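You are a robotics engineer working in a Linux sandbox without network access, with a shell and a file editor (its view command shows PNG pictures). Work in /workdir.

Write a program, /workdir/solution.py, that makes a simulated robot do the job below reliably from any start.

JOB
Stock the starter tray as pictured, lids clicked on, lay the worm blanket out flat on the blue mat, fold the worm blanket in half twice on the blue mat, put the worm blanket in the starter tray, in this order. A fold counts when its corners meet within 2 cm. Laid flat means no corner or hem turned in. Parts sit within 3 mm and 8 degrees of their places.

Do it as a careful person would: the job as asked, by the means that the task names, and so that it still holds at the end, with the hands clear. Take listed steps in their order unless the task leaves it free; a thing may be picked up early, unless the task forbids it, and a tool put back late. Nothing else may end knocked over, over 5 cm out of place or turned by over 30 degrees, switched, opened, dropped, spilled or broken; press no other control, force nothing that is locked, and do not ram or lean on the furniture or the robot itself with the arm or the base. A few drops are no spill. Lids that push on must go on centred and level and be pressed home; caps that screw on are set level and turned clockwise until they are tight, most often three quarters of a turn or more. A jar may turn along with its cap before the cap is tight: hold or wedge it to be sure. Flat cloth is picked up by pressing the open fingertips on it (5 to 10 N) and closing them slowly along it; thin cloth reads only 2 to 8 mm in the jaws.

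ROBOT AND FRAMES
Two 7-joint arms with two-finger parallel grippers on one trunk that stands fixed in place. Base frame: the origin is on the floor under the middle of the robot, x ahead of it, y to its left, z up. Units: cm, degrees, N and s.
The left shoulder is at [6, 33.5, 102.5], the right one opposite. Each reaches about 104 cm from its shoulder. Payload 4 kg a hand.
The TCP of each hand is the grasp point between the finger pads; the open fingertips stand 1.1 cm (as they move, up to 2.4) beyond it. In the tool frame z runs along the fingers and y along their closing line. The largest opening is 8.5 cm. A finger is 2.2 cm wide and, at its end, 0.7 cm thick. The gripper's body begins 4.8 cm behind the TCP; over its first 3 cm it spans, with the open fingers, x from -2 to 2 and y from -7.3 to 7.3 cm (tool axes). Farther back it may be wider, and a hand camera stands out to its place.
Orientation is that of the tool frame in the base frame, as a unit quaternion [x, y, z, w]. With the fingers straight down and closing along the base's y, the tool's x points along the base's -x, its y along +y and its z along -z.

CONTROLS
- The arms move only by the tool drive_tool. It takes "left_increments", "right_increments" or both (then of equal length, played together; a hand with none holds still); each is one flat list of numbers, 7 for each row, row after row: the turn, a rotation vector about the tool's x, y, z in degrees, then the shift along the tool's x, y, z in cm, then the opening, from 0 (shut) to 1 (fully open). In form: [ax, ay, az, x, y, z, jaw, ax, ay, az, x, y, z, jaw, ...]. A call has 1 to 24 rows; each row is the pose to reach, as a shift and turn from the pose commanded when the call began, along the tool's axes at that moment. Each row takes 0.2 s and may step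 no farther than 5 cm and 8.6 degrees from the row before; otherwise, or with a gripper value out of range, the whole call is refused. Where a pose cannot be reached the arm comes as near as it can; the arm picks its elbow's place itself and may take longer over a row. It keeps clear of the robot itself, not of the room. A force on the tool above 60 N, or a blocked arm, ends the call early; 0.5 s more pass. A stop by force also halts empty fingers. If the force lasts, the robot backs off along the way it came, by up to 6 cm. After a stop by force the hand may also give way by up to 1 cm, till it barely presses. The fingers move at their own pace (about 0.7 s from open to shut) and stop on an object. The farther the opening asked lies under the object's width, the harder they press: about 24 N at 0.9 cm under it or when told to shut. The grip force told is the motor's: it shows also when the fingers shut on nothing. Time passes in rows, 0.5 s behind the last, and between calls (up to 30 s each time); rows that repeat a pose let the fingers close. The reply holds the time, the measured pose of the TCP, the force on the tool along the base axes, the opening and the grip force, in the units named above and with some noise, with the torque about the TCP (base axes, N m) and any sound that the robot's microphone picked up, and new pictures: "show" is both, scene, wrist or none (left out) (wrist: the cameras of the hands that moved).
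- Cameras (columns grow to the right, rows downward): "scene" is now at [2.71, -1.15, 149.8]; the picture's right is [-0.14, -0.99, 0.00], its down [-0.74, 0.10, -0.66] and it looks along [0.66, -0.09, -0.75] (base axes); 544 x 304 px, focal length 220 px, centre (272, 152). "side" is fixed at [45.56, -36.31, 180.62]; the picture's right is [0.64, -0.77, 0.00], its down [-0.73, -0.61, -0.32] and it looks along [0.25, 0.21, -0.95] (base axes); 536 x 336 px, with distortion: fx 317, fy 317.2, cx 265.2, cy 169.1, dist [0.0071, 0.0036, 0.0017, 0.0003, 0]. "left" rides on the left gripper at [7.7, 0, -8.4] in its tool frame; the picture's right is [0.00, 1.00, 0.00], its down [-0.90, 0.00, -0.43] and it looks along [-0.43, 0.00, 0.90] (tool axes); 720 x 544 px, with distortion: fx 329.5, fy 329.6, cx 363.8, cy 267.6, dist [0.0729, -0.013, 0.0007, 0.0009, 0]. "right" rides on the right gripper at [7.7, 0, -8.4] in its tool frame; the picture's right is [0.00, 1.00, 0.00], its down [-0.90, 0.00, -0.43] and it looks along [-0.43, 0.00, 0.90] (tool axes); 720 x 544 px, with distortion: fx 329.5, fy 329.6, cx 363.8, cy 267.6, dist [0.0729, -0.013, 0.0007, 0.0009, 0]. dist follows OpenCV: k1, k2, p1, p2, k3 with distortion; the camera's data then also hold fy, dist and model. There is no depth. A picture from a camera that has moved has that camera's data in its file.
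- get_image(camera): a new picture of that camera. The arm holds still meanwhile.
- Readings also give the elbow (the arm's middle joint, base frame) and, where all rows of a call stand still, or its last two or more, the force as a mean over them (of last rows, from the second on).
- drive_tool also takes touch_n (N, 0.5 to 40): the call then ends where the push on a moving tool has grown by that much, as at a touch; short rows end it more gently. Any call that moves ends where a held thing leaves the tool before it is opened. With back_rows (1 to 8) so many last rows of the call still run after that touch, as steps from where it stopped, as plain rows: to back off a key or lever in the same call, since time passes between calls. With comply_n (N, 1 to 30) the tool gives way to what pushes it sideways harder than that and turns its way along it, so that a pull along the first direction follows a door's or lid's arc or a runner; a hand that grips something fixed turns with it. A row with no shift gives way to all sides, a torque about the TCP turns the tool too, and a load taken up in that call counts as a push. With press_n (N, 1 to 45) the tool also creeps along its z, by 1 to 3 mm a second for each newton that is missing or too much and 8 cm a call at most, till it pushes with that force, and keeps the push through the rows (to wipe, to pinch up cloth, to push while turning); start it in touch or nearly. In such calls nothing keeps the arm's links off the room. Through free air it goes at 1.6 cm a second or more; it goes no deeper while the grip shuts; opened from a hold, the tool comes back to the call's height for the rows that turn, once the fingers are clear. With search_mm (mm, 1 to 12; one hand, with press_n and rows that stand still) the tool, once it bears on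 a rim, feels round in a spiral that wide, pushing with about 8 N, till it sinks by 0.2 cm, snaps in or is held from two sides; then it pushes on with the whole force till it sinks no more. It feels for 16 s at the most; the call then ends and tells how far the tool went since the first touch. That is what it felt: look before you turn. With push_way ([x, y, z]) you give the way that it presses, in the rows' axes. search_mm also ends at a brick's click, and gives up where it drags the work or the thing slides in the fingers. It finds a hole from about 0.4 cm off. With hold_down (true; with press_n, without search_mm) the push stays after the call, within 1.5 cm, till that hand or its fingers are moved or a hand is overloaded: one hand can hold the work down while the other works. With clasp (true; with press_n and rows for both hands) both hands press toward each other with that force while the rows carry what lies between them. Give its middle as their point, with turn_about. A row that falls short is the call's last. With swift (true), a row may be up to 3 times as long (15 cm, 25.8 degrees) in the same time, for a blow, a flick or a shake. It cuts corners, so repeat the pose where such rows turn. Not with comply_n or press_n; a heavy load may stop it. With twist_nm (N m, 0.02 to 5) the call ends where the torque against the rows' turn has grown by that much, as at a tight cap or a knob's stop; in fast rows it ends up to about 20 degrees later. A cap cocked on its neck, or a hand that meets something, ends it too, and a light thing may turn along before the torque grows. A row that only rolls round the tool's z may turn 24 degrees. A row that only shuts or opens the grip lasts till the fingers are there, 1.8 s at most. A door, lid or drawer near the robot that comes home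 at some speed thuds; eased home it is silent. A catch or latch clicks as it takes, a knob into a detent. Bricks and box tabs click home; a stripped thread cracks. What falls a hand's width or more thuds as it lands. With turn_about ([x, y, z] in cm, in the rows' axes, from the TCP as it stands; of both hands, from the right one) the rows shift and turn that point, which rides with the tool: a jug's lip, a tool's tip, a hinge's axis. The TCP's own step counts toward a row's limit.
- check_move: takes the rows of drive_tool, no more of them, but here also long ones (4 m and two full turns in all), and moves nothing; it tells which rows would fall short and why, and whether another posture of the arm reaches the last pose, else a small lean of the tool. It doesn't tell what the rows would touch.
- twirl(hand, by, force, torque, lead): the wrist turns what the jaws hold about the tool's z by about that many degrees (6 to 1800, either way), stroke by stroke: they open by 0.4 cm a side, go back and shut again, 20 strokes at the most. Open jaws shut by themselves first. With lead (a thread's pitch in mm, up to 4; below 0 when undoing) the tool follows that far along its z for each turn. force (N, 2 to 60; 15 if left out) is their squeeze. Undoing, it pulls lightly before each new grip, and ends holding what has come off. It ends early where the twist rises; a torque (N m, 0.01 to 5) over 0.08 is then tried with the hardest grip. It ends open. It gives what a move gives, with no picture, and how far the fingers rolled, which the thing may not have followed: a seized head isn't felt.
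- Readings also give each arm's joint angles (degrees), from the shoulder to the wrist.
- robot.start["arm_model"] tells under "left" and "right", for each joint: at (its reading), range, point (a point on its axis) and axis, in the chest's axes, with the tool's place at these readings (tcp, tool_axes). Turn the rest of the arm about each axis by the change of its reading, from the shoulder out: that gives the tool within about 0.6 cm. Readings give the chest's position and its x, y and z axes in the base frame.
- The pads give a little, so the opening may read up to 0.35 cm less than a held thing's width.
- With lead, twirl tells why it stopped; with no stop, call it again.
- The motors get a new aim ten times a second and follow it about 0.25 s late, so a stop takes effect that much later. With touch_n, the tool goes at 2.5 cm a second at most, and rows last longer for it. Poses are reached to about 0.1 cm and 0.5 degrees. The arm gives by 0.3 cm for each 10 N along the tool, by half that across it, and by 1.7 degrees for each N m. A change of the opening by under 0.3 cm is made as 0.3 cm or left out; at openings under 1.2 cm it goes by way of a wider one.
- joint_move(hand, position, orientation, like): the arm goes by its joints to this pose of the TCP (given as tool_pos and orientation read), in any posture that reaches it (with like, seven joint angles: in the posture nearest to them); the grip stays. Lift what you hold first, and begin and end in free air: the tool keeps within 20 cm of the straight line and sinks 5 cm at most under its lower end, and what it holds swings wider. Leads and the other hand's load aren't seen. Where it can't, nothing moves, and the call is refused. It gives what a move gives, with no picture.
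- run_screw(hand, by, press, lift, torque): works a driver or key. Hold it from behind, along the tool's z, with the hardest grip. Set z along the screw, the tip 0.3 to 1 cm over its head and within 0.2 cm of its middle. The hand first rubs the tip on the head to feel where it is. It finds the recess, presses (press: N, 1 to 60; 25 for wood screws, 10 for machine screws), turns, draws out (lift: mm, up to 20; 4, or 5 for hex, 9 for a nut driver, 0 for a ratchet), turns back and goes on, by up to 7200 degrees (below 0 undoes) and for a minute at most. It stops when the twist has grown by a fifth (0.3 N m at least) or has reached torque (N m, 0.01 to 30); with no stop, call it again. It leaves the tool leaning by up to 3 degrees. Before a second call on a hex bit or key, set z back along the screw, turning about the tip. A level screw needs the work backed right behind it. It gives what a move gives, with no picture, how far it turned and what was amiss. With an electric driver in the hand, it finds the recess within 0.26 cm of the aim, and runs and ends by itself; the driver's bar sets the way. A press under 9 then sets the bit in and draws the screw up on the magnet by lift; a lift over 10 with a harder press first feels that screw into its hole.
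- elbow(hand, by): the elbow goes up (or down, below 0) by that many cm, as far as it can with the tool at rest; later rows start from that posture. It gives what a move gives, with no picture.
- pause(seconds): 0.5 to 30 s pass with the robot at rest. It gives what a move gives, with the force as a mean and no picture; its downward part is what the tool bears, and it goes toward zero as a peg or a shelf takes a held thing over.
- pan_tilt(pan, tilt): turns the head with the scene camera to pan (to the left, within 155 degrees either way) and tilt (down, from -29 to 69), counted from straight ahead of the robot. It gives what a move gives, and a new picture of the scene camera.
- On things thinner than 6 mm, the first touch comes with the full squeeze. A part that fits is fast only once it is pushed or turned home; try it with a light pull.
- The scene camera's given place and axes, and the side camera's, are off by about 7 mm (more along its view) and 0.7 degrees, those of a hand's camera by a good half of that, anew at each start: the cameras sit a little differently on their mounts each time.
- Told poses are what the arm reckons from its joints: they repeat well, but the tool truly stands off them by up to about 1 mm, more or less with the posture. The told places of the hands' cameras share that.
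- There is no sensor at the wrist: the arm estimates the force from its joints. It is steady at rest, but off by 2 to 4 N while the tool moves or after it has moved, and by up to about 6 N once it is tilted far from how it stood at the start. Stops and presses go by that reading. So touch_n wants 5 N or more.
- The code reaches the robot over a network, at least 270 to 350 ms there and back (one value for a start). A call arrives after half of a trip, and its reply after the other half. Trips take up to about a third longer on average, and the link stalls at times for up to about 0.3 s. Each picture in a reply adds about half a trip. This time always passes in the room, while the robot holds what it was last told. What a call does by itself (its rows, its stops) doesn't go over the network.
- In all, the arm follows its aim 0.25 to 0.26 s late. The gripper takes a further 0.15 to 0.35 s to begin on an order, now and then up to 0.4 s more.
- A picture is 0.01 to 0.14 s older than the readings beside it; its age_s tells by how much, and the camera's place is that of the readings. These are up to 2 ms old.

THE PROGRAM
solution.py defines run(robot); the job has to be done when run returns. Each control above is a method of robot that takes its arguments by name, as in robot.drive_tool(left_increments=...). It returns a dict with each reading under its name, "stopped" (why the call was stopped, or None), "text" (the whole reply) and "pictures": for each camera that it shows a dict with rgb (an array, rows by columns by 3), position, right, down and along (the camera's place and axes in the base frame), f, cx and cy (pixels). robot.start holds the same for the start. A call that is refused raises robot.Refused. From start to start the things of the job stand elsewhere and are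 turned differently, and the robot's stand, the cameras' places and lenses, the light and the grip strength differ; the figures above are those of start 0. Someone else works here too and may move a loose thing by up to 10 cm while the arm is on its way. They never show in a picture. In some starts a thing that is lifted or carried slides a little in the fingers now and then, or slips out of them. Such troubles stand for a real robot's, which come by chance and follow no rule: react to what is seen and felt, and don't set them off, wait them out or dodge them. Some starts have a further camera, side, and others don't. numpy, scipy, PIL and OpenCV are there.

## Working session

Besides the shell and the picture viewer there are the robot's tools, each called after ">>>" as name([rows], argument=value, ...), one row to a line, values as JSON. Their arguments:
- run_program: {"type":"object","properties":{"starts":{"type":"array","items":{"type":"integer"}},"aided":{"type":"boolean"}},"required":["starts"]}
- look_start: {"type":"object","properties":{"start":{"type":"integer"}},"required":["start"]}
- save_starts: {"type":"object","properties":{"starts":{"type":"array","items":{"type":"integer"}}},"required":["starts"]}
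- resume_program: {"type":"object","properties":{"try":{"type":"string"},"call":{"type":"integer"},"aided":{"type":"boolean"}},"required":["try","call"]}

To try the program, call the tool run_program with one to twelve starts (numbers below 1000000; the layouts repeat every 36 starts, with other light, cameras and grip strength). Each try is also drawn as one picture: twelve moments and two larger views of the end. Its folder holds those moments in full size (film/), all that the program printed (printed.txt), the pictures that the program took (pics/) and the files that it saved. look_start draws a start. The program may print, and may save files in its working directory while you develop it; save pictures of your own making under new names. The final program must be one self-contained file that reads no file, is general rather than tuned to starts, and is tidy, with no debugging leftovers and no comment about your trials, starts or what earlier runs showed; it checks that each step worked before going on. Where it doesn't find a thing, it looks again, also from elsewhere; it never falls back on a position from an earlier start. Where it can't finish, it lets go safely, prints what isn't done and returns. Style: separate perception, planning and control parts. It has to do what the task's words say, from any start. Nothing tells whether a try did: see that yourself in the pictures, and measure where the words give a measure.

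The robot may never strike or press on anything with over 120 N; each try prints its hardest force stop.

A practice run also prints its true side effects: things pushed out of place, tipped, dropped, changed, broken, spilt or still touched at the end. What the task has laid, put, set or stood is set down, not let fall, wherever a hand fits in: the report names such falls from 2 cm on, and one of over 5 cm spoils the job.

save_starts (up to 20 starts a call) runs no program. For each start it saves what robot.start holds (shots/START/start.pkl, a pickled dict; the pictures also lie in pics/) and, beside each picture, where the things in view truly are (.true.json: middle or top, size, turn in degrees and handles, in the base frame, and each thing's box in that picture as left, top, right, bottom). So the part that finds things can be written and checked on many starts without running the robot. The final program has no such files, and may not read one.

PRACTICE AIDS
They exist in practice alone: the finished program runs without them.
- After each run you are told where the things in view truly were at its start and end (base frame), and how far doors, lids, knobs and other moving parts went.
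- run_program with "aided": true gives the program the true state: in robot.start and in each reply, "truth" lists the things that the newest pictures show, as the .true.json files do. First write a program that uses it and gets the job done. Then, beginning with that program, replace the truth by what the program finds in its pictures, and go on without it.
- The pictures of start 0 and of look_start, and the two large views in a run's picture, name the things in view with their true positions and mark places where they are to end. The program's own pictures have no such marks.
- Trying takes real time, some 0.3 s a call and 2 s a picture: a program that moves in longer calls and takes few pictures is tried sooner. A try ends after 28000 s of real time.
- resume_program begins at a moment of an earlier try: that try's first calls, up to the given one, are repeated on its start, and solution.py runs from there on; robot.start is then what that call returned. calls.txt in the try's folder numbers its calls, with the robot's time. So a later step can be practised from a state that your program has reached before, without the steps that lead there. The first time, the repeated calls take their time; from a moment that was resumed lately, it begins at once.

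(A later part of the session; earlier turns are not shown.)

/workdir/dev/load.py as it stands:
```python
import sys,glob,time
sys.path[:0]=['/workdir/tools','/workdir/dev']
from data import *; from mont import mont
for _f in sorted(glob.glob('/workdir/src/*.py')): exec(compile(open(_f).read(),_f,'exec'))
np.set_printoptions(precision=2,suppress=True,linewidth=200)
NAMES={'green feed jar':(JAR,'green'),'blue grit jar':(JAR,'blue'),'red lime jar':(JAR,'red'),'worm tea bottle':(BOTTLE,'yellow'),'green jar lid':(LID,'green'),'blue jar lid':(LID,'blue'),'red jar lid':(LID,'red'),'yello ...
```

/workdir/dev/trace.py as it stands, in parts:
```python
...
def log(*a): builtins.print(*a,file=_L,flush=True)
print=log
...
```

```bash
cd /workdir; cat src/45_plan_cloth.py
```

```text
# ======================================================================== planning: the blanket

TOE = np.array([-1.1, 0, TIP])      # the edge of the leaning fingertips that touches first, in tool axes
LEAN = 20                           # of the fingers, wherever the reach allows it
FLAT_AHEAD = -2.2                   # of the flat blanket's middle from the mat's
PRESS = 9                           # of the fingertips on the blanket
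CAUGHT = 0.08                       # jaws that read more than this hold something
FIRM = (0.18, np.inf)               # what they read with a whole ridge of the blanket in them


def toe_axes(hand, toe, yaw, pitch, roll=0, level=True):
    """The tool axes nearest to yaw, pitch and roll that keep the toe in easy reach, and how far off they are.

    Roll points the fingers away from the robot. A level hand turns rather than rolls, so that both
    fingertips meet the mat; any other rolls rather than turns, so that what it holds is not twisted.
    """
    outward = wrap(radial(hand, toe) - yaw)
    give, tips = grid(np.arange(70), np.arange(66 - pitch)).reshape(-1, 2).T
    turns, rolls = max(abs(outward) - 100, 0) + give * level, give * (not level)
    angles = np.stack([yaw + np.sign(outward) * turns, np.sign(outward) * (roll + rolls), -pitch - tips], axis=-1)
    axes = Rotation.from_euler("ZXY", angles, degrees=True).as_matrix() * [1, -1, -1]
    beyond = dist(toe - axes @ (TOE + WRIST_BACK * UP), SHOULDER[hand]) - EASY_REACH
    strain = np.sqrt(turns ** 2 + rolls ** 2 + 1.5 * tips ** 2) + 50 * np.maximum(beyond, 0)
    return axes[strain.argmin()], strain.min()


def toe_pose(hand, toe, yaw, pitch=LEAN, jaw=None, roll=0, level=True):
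    """A hand that leans the other way is raised, so that the fingertips' front edge is at the toe's height."""
    axes = toe_axes(hand, toe, yaw, pitch, roll, level)[0]
    return toe - axes @ [TOE[0], 0, tip_length(jaw or 0)] + max(2 * TOE[0] * axes[2, 0], 0) * UP, axes, jaw


@dataclass
class Pinch:
    """The open fingertips are pressed on the blanket and closed, so that it rises between them."""
    hand: str
    kind: str               # what lies at place: "tip", "edge", "corner" or "middle" of the blanket
    place: np.ndarray
    inward: np.ndarray
    depth: float            # of the toe, from place along inward
    yaw: float
    pitch: float
    opening: float
    shift: float = -0.15    # of the hand along inward while the fingers close
    roll: float = 0.0
    aside: float = 0.0      # of the toe, to the left of inward
    force: float = PRESS
    catch: tuple = (CAUGHT, np.inf)     # the thinnest and the thickest that will do

    @property
    def toe(self):
        return self.place + self.depth * self.inward + self.aside * square(self.inward)

    def pose(self, z):
        return toe_pose(self.hand, xyz(self.toe, z), self.yaw, self.pitch, self.opening, self.roll)


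@dataclass
class Site:
    """Where the fingers may go down."""
    mat: Mat
    obstacles: list
    misses: list            # places where a pinch has failed

    def cost(self, pinch):
        """How awkward a pinch is; infinite where it would come near other things."""
        ahead, left = self.mat.local(pinch.toe)
        if abs(ahead + 1.2) > self.mat.half[0] or left > self.mat.half[1] + 0.5:
            return np.inf
        if clearance(*pinch.pose(self.mat.z), self.obstacles) < 0.2:
            return np.inf
        strain = toe_axes(pinch.hand, xyz(pinch.toe, self.mat.z), pinch.yaw, pinch.pitch)[1]
        return (strain / 25) ** 2 + 8 * sum(dist(pinch.place, place) < 2.5 for place in self.misses)

    def best(self, options):
        """Of (pinch, cost of its own) options the best pinch, or None, and its whole cost."""
        costs = [self.cost(pinch) + cost for pinch, cost in options]
        return (options[np.argmin(costs)][0], min(costs)) if np.isfinite(costs).any() else (None, np.inf)


def corner_pinches(hand, corner, clean=False):
    """The two ways to take a corner: facing into it, and out of it.

    At a clean corner the fingers stand beside the edges and push them up. Elsewhere they stand on the
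    blanket, which takes only the top layer.
    """
    yaw, where = heading(corner.inward), (hand, "tip", corner.place, corner.inward)
    if clean:
        return [Pinch(*where, -0.2, yaw, -15, 4.4), Pinch(*where, 1.9, yaw + 180, LEAN, 4.4)]
    return [Pinch(*where, 2.8, yaw, LEAN, 4.6), Pinch(*where, 3.2, yaw + 180, LEAN, 4.6)]


def middle_pinches(hand, outline, site, cost):
    """Options for taking the top layer alone, with the cost of each place. Each miss brings another force."""
    misses = len(site.misses)
    force, catch = (4.5, 2.5, 6.5)[misses % 3], (CAUGHT, 0.32 + 0.15 * max(misses - 3, 0))
    return [(Pinch(hand, "middle", place, way(yaw), 0, yaw, LEAN, 3.2, force=force, catch=catch), cost(place))
            for place in outline.inside() for yaw in [radial(hand, place)]]


def plan_first_pinch(outline, site, by_end):
    """An end of a heap is most likely a corner. Layers that cling together part best from inside."""
    ends = [(pinch, 3 * rank + (hand != HANDS[rank])) for rank, end in enumerate(outline.ends())
            for hand in HANDS for pinch in corner_pinches(hand, end)]
    middles = middle_pinches("right", outline, site,
                             lambda place: 2 * abs(outline.depth(place) - 4.5) + (7 if by_end else -30))
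    return site.best(ends + middles)[0]


def plan_unfolding_pinch(hand, sheet, site):
    """The folded blanket has a corner of its own on top at the far left."""
    inside = sheet.corners[0].place + 6 * sheet.corners[0].inward
    return site.best(middle_pinches(hand, sheet.outline, site, lambda place: dist(place, inside)
                                    + 5 * max(3.2 - sheet.outline.depth(place), 0)))[0]


def plan_tail_pinch(hand, tail, site):
    return site.best([(pinch, 0) for pinch in corner_pinches(hand, tail)])[0]


def plan_hems(hems, outline, site, last_body):
    """Ways to take these hems, the most promising first, each as (pinches, body).

    body is 1 if the blanket lies on the robot's side of the hem, else -1. A hem that hung free when
    the blanket was last spread is the cleaner one.
    """
    plans = []
    for a, b, doubt in hems:
        left, right = sorted((a, b), key=lambda corner: -corner.place @ way(80))
        body = int(np.sign(cross2(left.place - right.place, outline.centre - right.place)))
        best = {hand: site.best([(pinch, min(corner.flaw, 8) / 2)
                                 for pinch in corner_pinches(hand, corner, corner.flaw < 5)])
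                for hand, corner in zip(HANDS, (left, right))}
        cost = sum(cost for _, cost in best.values()) + doubt + max(LONG - dist(a.place, b.place), 0) / 2
        if abs(wrap(heading(left.place - right.place) - 80)) < 65 and cost < 45:
            plans.append((cost + 7 * (body == last_body), {hand: best[hand][0] for hand in HANDS}, body))
    return [plan[1:] for plan in sorted(plans, key=lambda plan: plan[0])]


@dataclass
class Stroke:
    """The shut fingertips are pressed on the blanket and moved; its top layer goes with them."""
    place: np.ndarray
    shift: np.ndarray
    pitch: float = 15

    def pose(self, hand, z):
        """Leaning fingers stand on place with their toe, upright ones with the middle of their tips."""
        tcp, axes, jaw = toe_pose(hand, xyz(self.place, z), radial(hand, self.place), self.pitch, 0)
        return tcp + TOE[0] * axes[:, 0] * (abs(axes[2, 0]) < 0.12), axes, jaw


def plan_wipe(sheet, mat, last_pair, depth):
    """The far or the near pair of corners, and strokes that draw it out a little beyond its place on the mat."""
    ahead = way((mat.angle + sheet.angle) / 2)
    middle = mat.at(FLAT_AHEAD, mat.local(sheet.outline.centre)[1] / 2)
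    signs = np.array([(1, 1), (-1, 1), (-1, -1), (1, -1)])
    axes = np.array([ahead, square(ahead)])
    needs = np.array([SHORT / 2 + 0.9, LONG / 2 + 0.8]) - (sheet.places - middle) @ axes.T * signs
    pair = max({(0, 3), (1, 2)} - {last_pair}, key=lambda pair: needs[pair, :].sum())
    shifts = np.clip(needs, (0.6, 0), (5, 7)) * signs @ axes
    return pair, {hand: Stroke(sheet.places[k] + depth * sheet.corners[k].inward, shifts[k])
                  for hand, k in zip(HANDS, pair)}


def nearer_hand(mat, place):
    return "left" if mat.local(place)[1] > -4 else "right"


def plan_unrolling(outline, mat, place, dent, over):
    """Strokes for a dent in the outline.

    What is turned under is rolled out. What is turned over is pushed out, while the other hand holds the blanket.
    """
    width, inward, hand = min(np.linalg.norm(dent), 5), unit(dent), nearer_hand(mat, place)
    inside = unit(inward + unit(outline.centre - place))
    if not over:
        if UNDER == 'B': return {hand: Stroke(place + 0.6 * inside, (2 * width + 1.2) * inward, 0)}
        return {hand: Stroke(place + (width + 1.4) * inside, (2 * width + 1.2) * inward)}
    if SIDE[hand] * (place - outline.centre)[1] < width + 12:
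        return {hand: Stroke(place + (width + 0.9) * inside, -(1.5 * width + 1.3) * inward)}
    return {hand: Stroke(place + (width + 1.8) * inside, -(2 * width + 2) * inward),
            OTHER[hand]: Stroke(outline.centre + 2 * inside, np.zeros(2))}


UNDER, AFTER = 'A', 2.2


def plan_dressing(sheet):
    """By how much the corners of the first fold miss each other at the worst, and the stroke that mends it.

    An upper layer that falls short shows its hem. Either way the sheet is too long from the crease.
    """
    outline, lengths, out = sheet.outline, sheet.lengths(), -sheet.outward[2]
    spread = max(lengths[0] - HALVED[0], 0)
    sides = {0: 3, 1: 1}        # beside each open corner
    insets = {k: outline.setback(sheet.frame[k], -out, -sheet.outward[side]) for k, side in sides.items()}
    options = []
    for k, side in sides.items():
        corner, aside, excess = sheet.frame[k], sheet.outward[side], 2 * (lengths[side] - HALVED[1])
        short = min(outline.setback(corner, -aside, -out), max(excess, 0) + 0.8)
        inset = min(insets[k] if any(insets.values()) or spread < 1.2 or k == 0 else spread, spread + 0.5)
        pull = short * out + inset * aside
        options.append((np.linalg.norm(pull),
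                        Stroke(corner - (short + 1.1) * out - (inset + 1.1) * aside, pull + 0.1 * unit(pull))))
        long = excess * (short < 0.3)
        options.append((long - 0.3, Stroke(corner - (lengths[side] - 3) * out - 2.5 * aside, -min(long, 2.5) * out)))
    return max(options, key=lambda option: option[0])


def plan_first_fold(sheet):
    """Pinches at the middles of the long hems. The half that is laid under takes up a little more."""
    ahead = unit(sheet.far - sheet.near)
    far, near = (place + 0.35 * square(ahead) for place in (sheet.far, sheet.near))
    return {"left": Pinch("left", "edge", far, -ahead, 2.0, heading(ahead), 28, 4.0, catch=FIRM),
            "right": Pinch("right", "edge", near, ahead, 1.3, heading(ahead), 22, 4.0, catch=FIRM)}


def plan_second_fold(sheet):
    """Pinches at the middles of the open hems, on the left, and of the first crease.

    At the hems the fingers lean back, and their front edge comes down on the upper layer.
    """
    across = unit(sheet.left - sheet.right)
    left, right = (place - 0.25 * square(across) for place in (sheet.left, sheet.right))
    return {"left": Pinch("left", "edge", left, -across, 0, heading(-across), -4, 3.8, catch=FIRM),
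            "right": Pinch("right", "edge", right, across, 1.3, heading(across), 28, 3.8, catch=FIRM)}


def plan_packet_pinches(sheet):
    """Pinches across the second crease at its two ends; the finger that stands on the packet stays put."""
    across = unit(sheet.frame[1] - sheet.frame[2])
    return {hand: Pinch(hand, "corner", corner, -square(across), 0.5, heading(-SIDE[hand] * across), 26, 3.6,
                        shift=1.5, roll=roll, aside=-SIDE[hand] * inset, catch=(0.25, np.inf))
            for hand, corner, roll, inset in zip(HANDS, sheet.frame[1:3], (9, 14), (0.9, 1.4))}


def plan_strip(hand, mat, height):
    """Poses that hang the blanket from one hand, and paths that draw its lowest point out under the other."""
    def pose(left, up, yaw, pitch):
        return toe_pose(hand, xyz(mat.at(-9.5, SIDE[hand] * left - 4), mat.z + up), -SIDE[hand] * yaw, pitch)

    watching = xyz(mat.at(-16, -SIDE[hand] * 14 - 4), mat.z + 30), hand_axes(0, 15), FULL_OPEN
    return [pose(-18, height + 19, 50, 40)], {
        hand: [pose(-16, height + 12, 50, 40), pose(3, height + 4, 70, 32), pose(22.5, height, 85, 25)],
        OTHER[hand]: [(None, None, None)] * 2 + [watching]}


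@dataclass
class Bar:
    """The two toes with the blanket between them. The angle is that of the way from the right toe to the left."""
    middle: np.ndarray
    angle: float
    span: float

    @classmethod
    def between(cls, toes):
        across = (toes["left"] - toes["right"])[:2]
        return cls((toes["left"] + toes["right"]) / 2, heading(across), np.linalg.norm(across))

    def toe(self, hand):
        return self.middle + xyz(SIDE[hand] * self.span / 2 * way(self.angle), 0)

    def toward(self, other, share):
        return Bar(self.middle + share * (other.middle - self.middle),
                   self.angle + share * wrap(other.angle - self.angle), self.span + share * (other.span - self.span))


def bar_paths(bars, yaws, pitches):
    """Poses that take both toes from the first bar through the others; the yaws count from the bar's angle."""
    steps = [a.toward(b, share) for a, b in zip(bars, bars[1:])
             for count in [int(max(dist(a.toe(hand), b.toe(hand)) for hand in HANDS) // 12) + 1]
             for share in np.arange(1, count + 1) / count]
    return {hand: [toe_pose(hand, bar.toe(hand), bar.angle + yaws[hand], pitch, level=False) for bar in steps]
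            for hand, pitch in zip(HANDS, pitches)}


@dataclass
class Laying:
    """The blanket is lifted till it hangs free, then lowered while the hands draw it out."""
    lifting: list           # bars
    end: Bar                # on the surface, under the last place of the toes
    back: np.ndarray        # the way that the blanket trails
    course: tuple           # (way still to go, height) of the toes
    step: float
    pitches: tuple = (LEAN, LEAN)

    @property
    def lowering(self):
        return [replace(self.end, middle=self.end.middle + xyz(ahead * self.back, up)) for ahead, up in self.course]


def plan_doubling(mat, held):
    """From the diagonal: lay the blanket down doubled, with the other two corners ahead."""
    return Laying([], Bar(xyz(mat.at(-15, -3.5), mat.z), mat.angle + 90, held.span), way(mat.angle),
                  ((25, 27), (25, 22), (5, 5), (0, 1.5)), 2.4)


def plan_spreading(mat, held, body, pitches):
    """From a long hem: lay the blanket out."""
    def bar(ahead, up):
        return Bar(xyz(mat.at(FLAT_AHEAD + ahead, 0), mat.z + up), mat.angle + 90, held.span)

    run = 30.5 if body > 0 else 29.0
    return Laying([bar(0, SHORT + 2.4)], bar(body * (SHORT / 2 - 0.2), 0), -body * way(mat.angle),
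                  ((run, SHORT + 2.4), (run, SHORT - 1.5), (4, 3.5), (0.5, 0.7), (0, 0.6)), 2.4, pitches)


def plan_first_laying(mat, held):
    """From the middle line: lay the two halves down together, the crease on the right."""
    top = Bar(xyz(held.middle, mat.z + 18.8), held.angle, held.span + 0.2)
    return Laying([top], Bar(xyz(mat.at(-2.7, -12), mat.z), mat.angle, top.span), way(mat.angle + 90),
                  ((21.3, 18.8), (21.3, 17.2), (15.3, 14.1), (3, 2.2), (0, 0.9)), 1.8)


def plan_second_laying(mat, held):
    """From the middle line of the folded blanket: lay it down with the new crease toward the robot."""
    top = Bar(xyz(held.middle, mat.z + 13.9), held.angle, held.span + 0.2)
    end = Bar(xyz(mat.at(-11.5, mat.local(held.middle)[1]), mat.z), mat.angle + 90, top.span)
    return Laying([top], end, way(mat.angle),
                  ((20.4, 13.9), (20.4, 12.3), (17.4, 10.9), (8.4, 8.9), (2.5, 2.2), (0, 0.9)), 1.5, (28, 28))


def plan_packing(rings, held):
    """Carry the packet over the tray's wall and lay it down in the middle of the big bay."""
    middle, along, inward = tray_frame(rings)
    floor = min(ring[2] for ring in rings.values())

    def bar(place, up):
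        return Bar(xyz(place, floor + up), heading(inward), held.span + 0.2)

    lifting = [bar(held.middle[:2] + 4 * along, 16), bar(middle + 32 * inward - 4 * along, 16)]
    return Laying(lifting, bar(middle + 16.5 * inward - 5.8 * along, 0), along,
                  ((13.7, 16), (13.7, 12.1), (10.7, 10.7), (6.7, 8.7), (2.5, 2.2), (0, 1.0)), 1.5, (28, 18))
```

```bash
cd /workdir; for s in 85 90 95; do echo == $s; awk '/@ PACK/{f=1} f{print} /@ OPEN_UP/{if(f)exit}' runs/035_start$s/log.txt | grep -E "close_on|touch_down|@ close|@ held|trouble" | head -5 | cut -c1-230; done; echo; for r in 030 031 035; do for d in runs/${r}_start*; do awk -v d=$d '/@ PACK/{f=1} f&&/@ held/{print d,$0; f=0} f&&/trouble/{print d,$0; f=0}' $d/log.txt | sed 's/runs\///; s/l\[[^]]*\]//; s/r\[[^]]*\]//' ; done; done | cut -c1-90
```

```text
== 85
147 t398/1504 touch_down:1886<take<pack {'touch_n': 10} l[57.66 13.74 77.27] F[ 0 -2 -1] w3.64 g0 r[58.02 -2.9  77.28] F[0 1 2] w3.64 g0   
148 t401/1515 touch_down:1888<take<pack {'press_n': 9} l[57.81 13.76 77.02] F[-2  1  9] w3.73 g1 r[58.04 -2.92 77.22] F[-2  0  8] w3.67 g1   
@ close [57.5 14.6] | [58.1 -4.3]
149 t404/1537 close_on:1894<take<pack {'press_n': 9} l[59.18 13.46 76.91] F[-4 -2  7] w0.56 g4 r[59.36 -2.89 76.92] F[-7  0  8] w0.32 g3    | B [[69.8, 14.4, 74.3], [71.3, 14.5, 74.7], [70.9, 14.9, 74.7], [70.9, 14.5, 75.4]] open 
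150 t405/1551 close_on:1895<take<pack  l[59.38 13.73 77.22] F[-1 -1 -1] w0.56 g4 r[59.63 -2.92 77.55] F[-2  2  2] w0.2 g29    | B [[69.8, 14.4, 74.3], [71.4, 14.5, 74.6], [71.0, 14.8, 74.7], [71.1, 14.4, 75.4]] open 0.23 top 76.7
== 90
267 t699/2602 touch_down:1886<take<pack {'touch_n': 10} l[58.58 13.73 77.44] F[ 0 -1  2] w3.56 g0 r[58.84 -2.64 77.4 ] F[0 2 0] w3.61 g0   
268 t701/2613 touch_down:1888<take<pack {'press_n': 9} l[58.67 13.72 76.99] F[-2  0  9] w3.61 g1 r[58.9  -2.61 77.24] F[-3 -1  8] w3.63 g2   
@ close [58.4 14.6] | [59.  -4.1]
269 t704/2636 close_on:1894<take<pack {'press_n': 9} l[60.19 13.8  76.88] F[-2  0  7] w0.44 g24 r[60.19 -2.56 77.  ] F[-8  0  8] w0.6 g3    | B [[72.4, 14.0, 75.6], [71.4, 13.1, 75.5], [71.9, 14.4, 74.3], [70.2, 13.2, 74.6]] open 
270 t706/2656 close_on:1895<take<pack  l[60.25 13.76 77.48] F[ 3 -1  4] w0.39 g24 r[60.48 -2.62 77.62] F[ 0 -1  1] w0.23 g23    | B [[72.5, 14.0, 75.6], [71.5, 13.1, 75.5], [71.9, 14.4, 74.3], [70.2, 13.2, 74.7]] open 0.23 top 76.
== 95
251 t673/2526 touch_down:1886<take<pack {'touch_n': 10} l[58.76 13.47 77.48] F[1 0 1] w3.63 g0 r[59.49 -2.   77.45] F[-2  1  0] w3.63 g0    | B [[71.1, 13.9, 74.3], [72.3, 13.8, 74.3], [72.5, 14.7, 74.5], [71.6, 14.1, 75.5]] open 
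252 t676/2537 touch_down:1888<take<pack {'press_n': 9} l[58.93 13.49 77.  ] F[-2  4  9] w3.67 g2 r[59.53 -2.   77.31] F[-5 -1  8] w3.63 g2    | B [[71.1, 13.9, 74.3], [72.3, 13.8, 74.3], [72.5, 14.7, 74.5], [71.7, 14.1, 75.5]] ope
@ close [58.6 14.4] | [59.6 -3.4]
253 t679/2558 close_on:1894<take<pack {'press_n': 9} l[60.53 13.19 77.18] F[ 1 -3  8] w0.24 g44 r[61.28 -1.58 77.15] F[-4  3  7] w0.29 g43    | B [[71.2, 14.0, 74.3], [72.9, 13.6, 74.3], [73.2, 14.3, 74.5], [72.1, 14.0, 75.5]] ope
254 t680/2569 close_on:1895<take<pack  l[60.51 13.36 77.55] F[ 1 -2  1] w0.24 g44 r[61.15 -1.71 77.42] F[-3  3 -1] w0.29 g44    | B [[71.2, 14.0, 74.3], [72.9, 13.6, 74.3], [73.2, 14.2, 74.5], [72.1, 13.9, 75.6]] open 0.23 top 77.

030_start36 @ held  w0.28  w0.31
030_start37 @ held  w0.37  w0.51
030_start38 @ held  w0.48  w0.51
030_start39 @ held  w0.2  w0.36
030_start41 @ held  w0.2  w0.43
030_start42 @ held  w0.47  w0.29
030_start43 @ held  w0.55  w0.32
030_start44 @ held  w0.36  w0.29
030_start45 @ held  w0.36  w0.48
030_start45 trouble: the blanket does not lie as it should
030_start46 @ held  w0.39  w0.36
031_start48 trouble: the blanket does not lie as it should
031_start48 trouble: the blanket does not lie as it should
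031_start49 @ held  w0.31  w0.31
031_start53 trouble: the blanket does not lie as it should
031_start54 trouble: the blanket does not lie as it should
031_start56 @ held  w0.39  w0.36
031_start57 trouble: the blanket does not lie as it should
031_start58 @ held  w0.31  w0.41
031_start59 trouble: the blanket does not lie as it should
035_start84 @ held  w0.32  w0.37
035_start85 trouble: the fingers did not catch the blanket as they should
035_start85 trouble: the fingers did not catch the blanket as they should
035_start86 @ held  w0.43  w0.39
035_start87 @ held  w0.42  w0.27
035_start89 @ held  w0.59  w0.45
035_start90 trouble: the fingers did not catch the blanket as they should
035_start90 trouble: the fingers did not catch the blanket as they should
035_start90 trouble: the blanket does not lie as it should
035_start92 trouble: the corners of the folded blanket do not meet
035_start93 @ held  w0.35  w0.38
035_start93 trouble: the corners of the folded blanket do not meet
035_start94 @ held  w0.44  w0.44
035_start95 trouble: the fingers did not catch the blanket as they should
```

```bash
cd /workdir; cat > tools/packs.py <<'E'
import sys,re,glob,numpy as np,ast
def spread(l):
    c=np.array(ast.literal_eval(re.search(r'(\[\[.*?\]\])',l).group(1)))
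    d2=max(np.linalg.norm(a[:2]-b[:2]) for a in c for b in c); d3=max(np.linalg.norm(a-b) for a in c for b in c)
    return f'{d2:.1f}/{d3:.1f}(z{np.ptp(c[:,2]):.1f})'
for r in sys.argv[1].split(','):
  for d in sorted(glob.glob(f'runs/{r}_start*')):
    L=open(d+'/log.txt').read().split('\n'); o=None; last=None
    for i,l in enumerate(L):
        if l.startswith('TRUE') and '[[' in l: last=l
        if l.startswith('@ SEEN') and last:
            cov=float(re.search(r'cover (\S+)',l).group(1)) if 'cover' in l else 0
            sp=re.search(r'splay (\S+)',l); mis=re.search(r'mis \[.*?, .*?, (.*?)\]',l)
            if o is not None and cov<0.33: o.append(f"{'BAY' if 'bay' in last else 'mat'} {spread(last)} s{sp and sp.group(1)} m{mis and mis.group(1)}")
        if l.startswith('@ FOLD_AGAIN'):
            if o: print(d[5:],' | '.join(o))
            o=[]
        if o is not None:
            if l.startswith('@ held'): o.append('w'+'/'.join(re.findall(r'w(\S+)',l)))
            if l.startswith('trouble'): o.append('!'+l[9:30])
            if l=='done': o.append('DONE')
            if l.startswith('@ OPEN_UP') or l=='done':
                print(d[5:],' | '.join(o)); o=None
    if o: print(d[5:],' | '.join(o))
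E
python tools/packs.py 030,035 | cut -c1-260
```

```text
030_start36 w0.31/8.51 | w0.31/0.2 | mat 1.7/1.8(z0.8) sNone m1.0 | mat 1.8/1.8(z0.6) sNone m0.6 | w0.28/0.31 | BAY 1.6/1.6(z0.6) sNone m3.2 | !the blanket does not  | mat 1.6/1.6(z0.6) sNone mNone | BAY 1.6/1.6(z0.6) sNone m3.2
030_start37 w0.24/8.53 | w0.24/0.2 | mat 1.9/2.1(z1.0) sNone m1.5 | mat 2.8/2.9(z0.7) sNone m1.1 | w0.37/0.51 | BAY 3.1/3.4(z1.8) sNone m2.5 | BAY 2.7/3.0(z1.6) sNone m1.2 | BAY 3.5/3.5(z0.9) sNone m3.1 | BAY 4.6/4.6(z1.0) sNone m4.7 | !the blanket does not  |
030_start38 w0.24/8.49 | !the lower layer was n
030_start38 w0.27/8.49 | w0.24/0.27 | mat 2.5/2.6(z1.1) sNone m1.8 | mat 3.0/3.1(z0.9) sNone m1.0 | w0.48/0.51 | BAY 1.4/1.9(z1.7) sNone m3.2 | BAY 1.7/2.7(z2.1) sNone m0.8 | DONE
030_start39 w0.32/8.51 | w0.32/0.23 | mat 2.3/2.6(z1.3) sNone m1.8 | mat 2.3/2.4(z1.2) sNone m1.0 | w0.2/0.36 | BAY 6.9/7.1(z1.9) sNone m6.5 | !the blanket does not  | mat 6.9/7.1(z1.9) sNone mNone | BAY 6.9/7.1(z1.9) sNone m6.4
030_start40 !the corners of the fo
030_start41 w0.23/8.51 | w0.23/0.59 | mat 3.4/3.4(z0.8) sNone m2.4 | mat 3.6/3.7(z0.7) sNone m1.2 | w0.2/0.43 | BAY 5.4/5.4(z0.2) sNone m3.3 | BAY 4.8/4.8(z0.8) sNone m3.9 | BAY 4.8/4.8(z0.8) sNone m4.0 | BAY 4.8/4.8(z0.8) sNone m4.5 | !the blanket does not  |
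030_start42 w0.29/8.53 | w0.29/0.25 | mat 1.3/1.5(z1.3) sNone m0.4 | w0.47/0.29 | BAY 0.9/1.9(z1.7) sNone m2.7 | BAY 1.9/2.4(z1.5) sNone m2.5 | BAY 1.8/2.2(z1.3) sNone m0.9 | BAY 1.5/1.6(z1.2) sNone m1.0 | DONE
030_start43 w0.24/8.47 | w0.24/0.6 | mat 1.7/1.8(z0.8) sNone m1.0 | w0.55/0.32 | BAY 1.6/1.8(z0.8) sNone m2.9 | !the blanket does not  | mat 1.6/1.8(z0.8) sNone mNone | BAY 1.6/1.8(z0.8) sNone m2.9
030_start44 w0.17/8.52 | w0.17/0.19 | mat 3.8/4.0(z1.2) sNone m2.4 | mat 3.8/4.0(z1.3) sNone m2.4 | mat 1.8/2.0(z1.0) sNone m1.1 | w0.36/0.29 | BAY 1.9/2.3(z1.3) sNone m2.9 | BAY 2.2/2.3(z1.2) sNone m1.9 | BAY 2.1/2.2(z0.8) sNone m2.4 | BAY 2.1/2.3(z0.9) sNone
030_start44 w0.31/8.52
030_start45 w0.24/8.48 | w0.24/0.2 | mat 1.5/1.5(z0.7) sNone m1.1 | w0.36/0.48 | BAY 1.6/1.6(z0.7) sNone m2.2 | BAY 1.7/1.8(z0.8) sNone m1.8 | DONE
030_start45 w0.28/8.53 | w0.28/0.2 | mat 1.7/1.9(z1.1) sNone m1.9 | mat 3.4/3.5(z0.8) sNone m4.8 | !the blanket does not  | mat 3.4/3.5(z0.8) sNone m4.7
030_start45 w0.24/8.53
030_start46 w0.28/8.51 | w0.28/0.2 | mat 1.5/1.6(z0.9) sNone m1.4 | mat 2.1/2.1(z0.5) sNone m0.6 | w0.39/0.36 | BAY 1.5/1.6(z0.7) sNone m2.6 | BAY 1.4/1.7(z0.9) sNone m2.0 | BAY 1.4/1.7(z0.9) sNone m2.1 | BAY 1.4/1.6(z0.7) sNone m2.0 | DONE
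035_start84 !stopped in row 3 (lef
035_start84 !the corners of the fi
035_start84 w0.23/8.51 | w0.23/0.32 | mat 2.0/2.5(z2.0) s0.84 m0.3 | mat 1.8/2.1(z1.7) s0.96 m0.3 | w0.32/0.37 | BAY 2.9/3.0(z1.4) s2.18 m1.4 | DONE
035_start85 w0.32/8.48 | w0.29/0.2 | mat 1.4/1.9(z1.2) s1.25 m0.6 | mat 1.5/1.9(z1.1) s0.97 m0.7 | !the fingers did not c | mat 1.6/1.8(z1.1) s0.81 m1.4 | mat 1.6/1.8(z1.0) s0.77 m1.4 | !the fingers did not c | mat 1.7/1.9(z0.9) s3.75 m4.2 | !the blanket does 
035_start86 w0.51/8.5 | w0.51/0.39 | mat 1.1/1.4(z0.9) s1.67 m0.3 | mat 1.2/1.4(z0.9) s1.88 m0.4 | w0.43/0.39 | BAY 1.6/1.7(z1.0) s1.24 m0.6 | DONE
035_start87 w0.27/8.51 | !the fingers did not c
035_start87 !the corners of the fi
035_start87 w0.27/8.51 | w0.27/0.19 | mat 1.8/1.9(z1.0) s1.79 m0.8 | mat 1.9/1.9(z0.9) s1.96 m1.1 | w0.42/0.27 | BAY 1.2/1.3(z1.0) s0.76 m0.5 | DONE
035_start88 w0.33/8.48 | w0.26/0.2 | mat 1.8/1.8(z0.6) s2.36 m1.1 | !the corners of the fo | mat 1.8/1.8(z0.6) s2.21 m1.0
035_start88 w0.26/8.51 | w0.26/0.2
035_start89 w0.32/8.5 | w0.32/0.24 | mat 1.3/1.4(z1.3) s0.83 m1.1 | mat 1.4/1.4(z1.1) s0.89 m1.2 | w0.59/0.45 | BAY 0.9/1.7(z1.5) s0.59 m0.4 | DONE
035_start90 w0.37/8.49 | w0.32/0.21 | mat 2.0/2.7(z2.6) s1.51 m0.5 | mat 2.4/2.7(z1.6) s1.84 m0.5 | !the fingers did not c | mat 2.6/2.8(z1.5) s0.60 m1.6 | mat 2.7/2.8(z1.3) s1.00 m1.6 | !the fingers did not c | mat 2.8/3.0(z1.3) s0.44 m2.3 | mat 3.0/3.2(z1.3)
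035_start91 w0.29/8.53 | w0.23/0.2 | mat 2.1/2.3(z1.0) s3.11 m1.2 | !the corners of the fo | mat 2.1/2.3(z1.0) s3.22 m1.4
035_start92 !stopped in row 4 (lef | w0.26/8.51 | w0.26/0.2 | mat 2.4/2.6(z1.8) s2.09 m0.5 | mat 2.2/2.5(z1.6) s2.25 m0.5 | !the corners of the fo | mat 2.2/2.5(z1.6) s2.26 m0.5
035_start92 w0.49/8.48 | w0.43/0.33
035_start93 w0.32/8.51 | w0.29/0.51 | mat 1.3/1.3(z0.5) s1.01 m0.3 | mat 1.2/1.2(z0.5) s1.04 m0.3 | w0.35/0.38 | BAY 1.2/1.2(z0.5) s1.02 m0.7 | DONE
035_start93 w0.26/8.51 | w0.26/0.35 | mat 2.2/2.3(z1.6) s2.07 m1.5 | mat 2.2/2.3(z1.2) s2.25 m1.7 | !the corners of the fo | mat 2.2/2.3(z1.2) s2.14 m1.5
035_start94 w0.56/8.52 | w0.56/0.2 | mat 1.9/2.1(z0.8) s2.04 m1.0 | mat 1.8/2.0(z0.8) s1.93 m0.9 | w0.44/0.44 | BAY 1.2/1.6(z1.1) s1.73 m0.6 | DONE
035_start95 w0.4/8.51 | w0.4/0.2 | mat 1.5/2.7(z2.6) s2.17 m0.8 | mat 1.6/1.6(z1.2) s1.97 m0.7 | !the fingers did not c | mat 2.7/2.7(z1.3) s2.73 m1.4 | !the corners of the fo | mat 2.7/2.7(z1.3) s2.76 m1.4
```

```bash
cd /workdir; cat > tools/layers.py <<'E'
import sys,re,glob,numpy as np,ast
np.set_printoptions(precision=1,suppress=True,linewidth=200,sign=' ',floatmode='fixed')
C=lambda l:np.array(ast.literal_eval(re.search(r'(\[\[.*?\]\])',l).group(1)))
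A={'f1':[],'f2':[],'bay':[]}
for r in sys.argv[1].split(','):
  for d in sorted(glob.glob(f'runs/{r}_start*')):
    L=open(d+'/log.txt').read().split('\n'); last=None; order=None; want=None; row=''
    for i,l in enumerate(L):
        if l.startswith('TRUE') and '[[' in l: last=C(l)
        if l.startswith('@ FOLD_ACROSS'):
            c=last; m=c.mean(0); key={(1,1):0,(-1,1):1,(-1,-1):2,(1,-1):3}
            o={key[tuple(np.sign(p[:2]-m[:2]).astype(int))]:k for k,p in enumerate(c)}
            order=[o[1],o[2],o[3],o[0]]; want='f1'
        if l.startswith('@ SEEN') and want and 'cover' in l:
            cov=float(re.search(r'cover (\S+)',l).group(1)); c=last[order]
            if want=='f1' and 0.45<cov<0.56:
                v=np.r_[(c[0]-c[1])[:2],(c[3]-c[2])[:2]]; A['f1'].append(v); row=f'{d[5:]:12} f1 {v}'; want='f2'
            elif want=='f2' and cov<0.3:
                v=(c-c.mean(0)); A['f2'].append(v); row+=f' f2 x{v[:,0]} y{v[:,1]} z{c[:,2]-74.3}'; want='bay'; print(row)
            elif want=='bay' and last[0,1]<-10:
                v=(c-c.mean(0)); A['bay'].append(v); print(' '*38+f'bay x{v[:,0]} y{v[:,1]} z{c[:,2]-74.3}'); want=None
        if l.startswith('@ OPEN_UP'): want=None
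np.set_printoptions(precision=2)
for k,v in A.items(): v=np.array(v); print(k,len(v),'\n',np.median(v,0).T,'\n',v.std(0).T)
E
python tools/layers.py 030,031,035
```

```text
030_start36  f1 [ 0.1  0.1 -0.2  0.1] f2 x[-0.6  0.8 -0.6  0.3] y[ 0.2 -0.4  0.6 -0.4] z[ 0.1  0.0  0.6  0.8]
                                      bay x[-0.1 -0.0 -0.4  0.7] y[ 0.2  0.5  0.0 -0.9] z[ 0.2  0.4  0.6  0.8]
030_start37  f1 [ 0.5 -0.2 -1.0  0.4] f2 x[-0.9  0.3  1.0 -0.4] y[ 0.1  0.2  0.2 -0.4] z[ 0.0  0.1  0.9  1.0]
                                      bay x[-1.6  1.1  1.4 -0.9] y[-0.5 -0.1  0.3  0.4] z[ 0.2  0.9  1.5  2.0]
030_start38  f1 [-1.7 -2.9 -1.5  0.1] f2 x[-0.6  1.7 -0.3 -0.7] y[ 0.1 -0.7  0.9 -0.2] z[ 0.0  1.0  1.1  1.0]
                                      bay x[-0.7  0.1  0.5  0.1] y[-0.4  0.0  0.4 -0.1] z[ 0.2  0.6  1.4  1.9]
030_start39  f1 [-2.6  0.2 -1.8  0.5] f2 x[-1.0  0.4  0.7 -0.0] y[ 1.1  0.3 -0.6 -0.8] z[ 0.0  0.0  1.1  1.3]
                                      bay x[-1.9  1.0  2.3 -1.3] y[ 1.9 -1.2 -3.3  2.6] z[ 0.2  0.2  0.7  2.1]
030_start41  f1 [ 0.3 -0.7 -0.8  1.4] f2 x[-1.9  0.9  0.8  0.2] y[ 1.6 -0.3 -0.4 -0.8] z[ 0.0  0.3  0.5  0.8]
                                      bay x[-0.1 -0.2  0.2  0.1] y[ 2.3 -2.7 -2.3  2.7] z[ 0.3  0.2  0.4  0.2]
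030_start42  f1 [-0.6  0.1 -0.9  0.6] f2 x[-0.5 -0.1  0.6  0.1] y[-0.2  0.2  0.5 -0.5] z[ 0.0  0.0  0.7  1.3]
                                      bay x[-0.5  0.2  0.3  0.2] y[ 0.1  0.0  0.3 -0.4] z[ 0.2  0.2  0.5  1.9]
030_start43  f1 [ 2.2  1.1  1.1 -2.6] f2 x[-1.1  0.1  0.4  0.4] y[ 0.2 -0.2  0.5 -0.6] z[ 0.0  0.0  0.8  0.6]
                                      bay x[-0.0  0.4 -0.1 -0.2] y[ 0.5  0.6 -0.3 -0.9] z[ 0.2  0.3  1.0  1.0]
030_start44  f1 [-0.3  0.0 -0.2 -0.4] f2 x[ 0.9  0.8 -1.8  0.0] y[-0.5 -1.2  1.6  0.2] z[ 0.0  1.2  0.0  0.5]
                                      bay x[ 0.7  0.5 -0.5 -0.7] y[-0.6 -0.8  0.8  0.7] z[ 0.2  1.5  0.2  1.0]
030_start45  f1 [ 0.4  0.1  0.2  0.1] f2 x[-0.8  0.0  0.8 -0.0] y[-0.3 -0.1 -0.3  0.6] z[ 0.0  0.2  0.1  0.7]
                                      bay x[-0.9  0.6  0.7 -0.5] y[-0.5  0.1 -0.2  0.6] z[ 0.2  0.2  0.3  0.9]
030_start45  f1 [ 0.2  0.4  0.2  1.0] f2 x[-0.6  0.3  0.3  0.1] y[-0.6 -0.7  0.5  0.9] z[ 0.0  0.1  1.1  0.9]
030_start46  f1 [ 0.4  1.0  0.5  0.1] f2 x[-0.7  0.2  0.7 -0.3] y[-0.5  0.5  0.0  0.0] z[ 0.1  0.0  0.8  0.9]
                                      bay x[-0.9  0.1  0.5  0.2] y[-0.4  0.2  0.1  0.0] z[ 0.2  0.2  0.8  0.9]
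031_start48  f1 [ 0.5  0.2 -0.1  0.2] f2 x[-0.2  2.0 -1.0 -0.7] y[-0.6 -1.5  1.4  0.8] z[ 0.4  0.1  0.0  0.6]
031_start49  f1 [-0.3  0.3 -0.8  0.6] f2 x[-0.6  0.2  0.4 -0.1] y[ 0.0 -0.1  0.5 -0.4] z[ 0.0  0.1  0.5  0.8]
                                      bay x[-0.9  0.3  0.7 -0.2] y[ 0.1  0.1  0.4 -0.5] z[ 0.2  0.2  0.6  0.9]
031_start54  f1 [ 4.7 -3.2  0.5 -0.8] f2 x[-1.6  1.8 -0.5  0.2] y[-2.4  0.1  1.8  0.5] z[ 0.0  0.2  0.9  0.4]
031_start56  f1 [ 0.1 -0.5 -0.6  0.2] f2 x[-2.1  1.2  1.2 -0.4] y[ 0.2 -0.6  0.2  0.1] z[ 0.0  0.0  0.2  1.6]
                                      bay x[-1.5  1.2  1.1 -0.8] y[-0.2 -0.1  0.1  0.1] z[ 0.2  0.2  0.4  1.9]
031_start57  f1 [-0.4  0.2 -0.7  0.7] f2 x[-1.5  2.2 -0.4 -0.2] y[ 0.6 -1.1  0.6 -0.1] z[ 0.0  1.1  0.0  1.4]
031_start58  f1 [-0.3 -0.6 -0.8 -0.5] f2 x[-0.9  0.4  0.7 -0.2] y[ 0.2  0.2  0.2 -0.6] z[ 0.0  0.0  0.4  1.3]
                                      bay x[-0.4  0.2  0.4 -0.3] y[ 0.1  0.3  0.1 -0.4] z[ 0.2  0.3  0.5  1.5]
031_start59  f1 [-0.1  0.1  0.0  0.4] f2 x[-1.4  0.4  0.6  0.4] y[-1.6 -0.4  0.7  1.2] z[ 0.1  0.0  0.0  0.0]
035_start84  f1 [-0.1  0.2 -1.4  0.4] f2 x[-0.1  0.6  0.7 -1.1] y[ 0.1 -0.1  0.4 -0.5] z[ 0.0  0.2  0.8  2.0]
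                                      bay x[ 0.2  0.9  0.8 -1.8] y[ 0.2  0.2  0.4 -0.8] z[ 0.2  0.4  1.6  1.2]
035_start85  f1 [ 0.2  0.3 -0.2  0.3] f2 x[-1.0  0.4  0.4  0.4] y[ 0.0  0.1  0.1 -0.3] z[ 0.0  0.2  0.4  1.2]
035_start86  f1 [ 0.0 -0.1  0.0  0.3] f2 x[-0.7  0.2  0.4  0.2] y[ 0.3 -0.2  0.0 -0.2] z[ 0.0  0.0  0.3  0.9]
                                      bay x[-0.2  0.3  0.8 -0.8] y[ 0.1 -0.0  0.1 -0.1] z[ 0.2  0.2  0.7  1.2]
035_start87  f1 [-0.2  0.1 -0.4  0.0] f2 x[-0.8  0.2  0.6  0.1] y[-0.3 -0.7  0.9  0.1] z[ 0.0  0.1  0.4  1.0]
                                      bay x[-0.5  0.3  0.5 -0.2] y[-0.2 -0.5  0.5  0.2] z[ 0.2  0.4  0.6  1.2]
035_start88  f1 [ 0.3  0.5  0.5  0.2] f2 x[-0.7  0.0  0.4  0.2] y[-0.7 -0.3  0.7  0.4] z[ 0.0  0.0  0.0  0.6]
035_start89  f1 [ 1.1  0.1  0.1  0.2] f2 x[-0.2  0.5 -0.5  0.2] y[ 0.0 -0.3  0.6 -0.5] z[ 0.0  0.8  0.6  1.3]
                                      bay x[-0.5  0.1  0.3  0.2] y[-0.2  0.3  0.2 -0.4] z[ 0.2  0.7  0.8  1.7]
035_start90  f1 [-0.4  2.0  0.6  2.1] f2 x[-1.0  0.4 -0.2  0.9] y[-0.2  0.5 -0.6  0.3] z[ 0.7  0.0  1.9  2.6]
035_start91  f1 [ 0.0  0.4 -0.1  0.5] f2 x[-1.0 -0.1  1.1  0.1] y[-0.7  0.8 -0.3  0.1] z[ 0.0  0.2  0.8  1.0]
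035_start92  f1 [ 0.3 -0.3 -0.4 -0.2] f2 x[-0.5  0.0  0.4  0.1] y[-0.4  0.8  1.0 -1.4] z[ 0.0  0.6  0.8  1.8]
035_start93  f1 [ 0.2  0.1  0.1  0.0] f2 x[-0.8  0.2  0.5  0.2] y[ 0.0  0.2 -0.1 -0.1] z[ 0.0  0.2  0.3  0.5]
                                      bay x[-0.8  0.2  0.4  0.2] y[-0.0  0.2 -0.0 -0.1] z[ 0.2  0.4  0.5  0.7]
035_start93  f1 [ 0.2  0.2 -0.9  1.0] f2 x[ 0.8 -0.9  0.3 -0.4] y[-0.6  0.8 -0.5  0.1] z[ 0.7  0.0  0.7  1.6]
035_start94  f1 [ 0.0 -0.1 -0.1  0.1] f2 x[-1.0  0.2  0.5  0.2] y[ 0.6  0.3 -0.6 -0.4] z[ 0.0  0.0  0.8  0.8]
                                      bay x[-0.5  0.2  0.5 -0.3] y[ 0.2  0.3 -0.5 -0.1] z[ 0.2  0.2  1.3  1.1]
035_start95  f1 [ 0.0  0.0 -0.9  0.1] f2 x[-0.7  0.2  0.8 -0.3] y[ 0.1  0.0  0.4 -0.5] z[ 1.1  0.4  1.1  3.0]
f1 46 
 [ 0.20  0.10 -0.20  0.20] 
 [ 1.03  0.84  0.90  0.86]
f2 31 
 [[-0.75  0.30  0.45  0.07]
 [ 0.00 -0.08  0.43 -0.18]
 [-0.40 -0.30  0.05  0.50]] 
 [[ 0.62  0.65  0.64  0.38]
 [ 0.71  0.57  0.61  0.54]
 [ 0.22  0.38  0.30  0.37]]
bay 19 
 [[-0.53  0.27  0.50 -0.23]
 [ 0.07  0.08  0.12 -0.08]
 [-0.42 -0.33  0.10  0.50]] 
 [[ 0.62  0.38  0.61  0.59]
 [ 0.74  0.74  0.96  0.96]
 [ 0.22  0.29  0.30  0.37]]
```

```bash
cd /workdir; cat tools/show.py tools/common.py | head -90; grep -hE "^[0-9]+ t[0-9]+/" runs/03[23]*/log.txt | sed -n '1p;$p' | cut -c1-40; ls runs | tail -50 | tr '\n' ' '; nproc
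```

```text
# show.py run start pattern first count cols scale [crop] -> v/a.png ; marks true blanket corners
exec(open('/workdir/dev/load.py').read())
import re
def marked(m,crop=None):
    d=picture(m['file']); v=View(d,(m['mount'] or {}).get(m['cam'])); im=d['rgb'][:,:,::-1].copy()
    im=np.clip(im.astype(float)*min(2.0,200/np.percentile(im,95)),0,255).astype(np.uint8)
    b=m['T'].get('worm blanket')
    if b:
        for i,c in enumerate(b['own_corners']):
            u=v.project(np.array(c)).astype(int); cv2.circle(im,tuple(u),3,(0,0,255),-1); cv2.putText(im,str(i),tuple(u+[4,-4]),0,0.6,(0,255,0),2)
    return im if crop is None else im[crop[2]:crop[3],crop[0]:crop[1]]
def pick(run,s,pat): return [m for m in shots(f'{run}_start{s}') if re.search(pat,m['who']+' '+m['cam'])]
if __name__=='__main__':
    run,ss,pat,sl,cols,scale=sys.argv[1:7]; crop=[int(x) for x in sys.argv[7].split(',')] if len(sys.argv)>7 else None
    ims=[];lab=[]
    for s in ss.split(','):
        ms=pick(run,s,pat); ms=eval(f'ms[{sl}]') if ':' in sl else [ms[int(i)] for i in sl.split(',') if -len(ms)<=int(i)<len(ms)]
        for m in ms: ims.append(marked(m,crop)); lab.append(f"s{s} #{m['n']} {m['cam'][0]} {m['who'].split('<')[0]}")
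    cv2.imwrite('v/a.png',mont(ims,int(cols),float(scale),lab))
import sys; sys.argv=['x']
exec(open('/workdir/tools/show.py').read().split("if __name__")[0])
from numpy import array
def scene(run,s):
    l=[x for x in open(f'/workdir/runs/{run}_start{s}/log.txt').read().replace('\n       ',' ').split('\n') if x.startswith('@ MAT')][0]
    l=l.replace('np.float64','')
    mat=eval(re.search(r'Mat\(.*?z=[^)]*\)+',l).group(0)); rings=eval(re.search(r"\} (\{.*\})",l).group(1))
    return mat,rings
def view(m): return View(picture(m['file']),m['mount'].get(m['cam']))
1 t278/3 rest:1215<restore<main  r[ 52.0
41 t343/148 survey:1567<main<run  l[ 63.
030_start36 030_start37 030_start38 030_start39 030_start40 030_start41 030_start42 030_start43 030_start44 030_start45 030_start46 030_start47 031_start48 031_start49 031_start50 031_start51 031_start52 031_start53 031_start54 031_start55 031_start56 031_start57 031_start58 031_start59 032_start59 033_start59 034_start0 034_start1 034_start10 034_start11 034_start2 034_start3 034_start4 034_start5 034_start6 034_start7 034_start8 034_start9 035_start84 035_start85 035_start86 035_start87 035_start88 035_start89 035_start90 035_start91 035_start92 035_start93 035_start94 035_start95 2
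```

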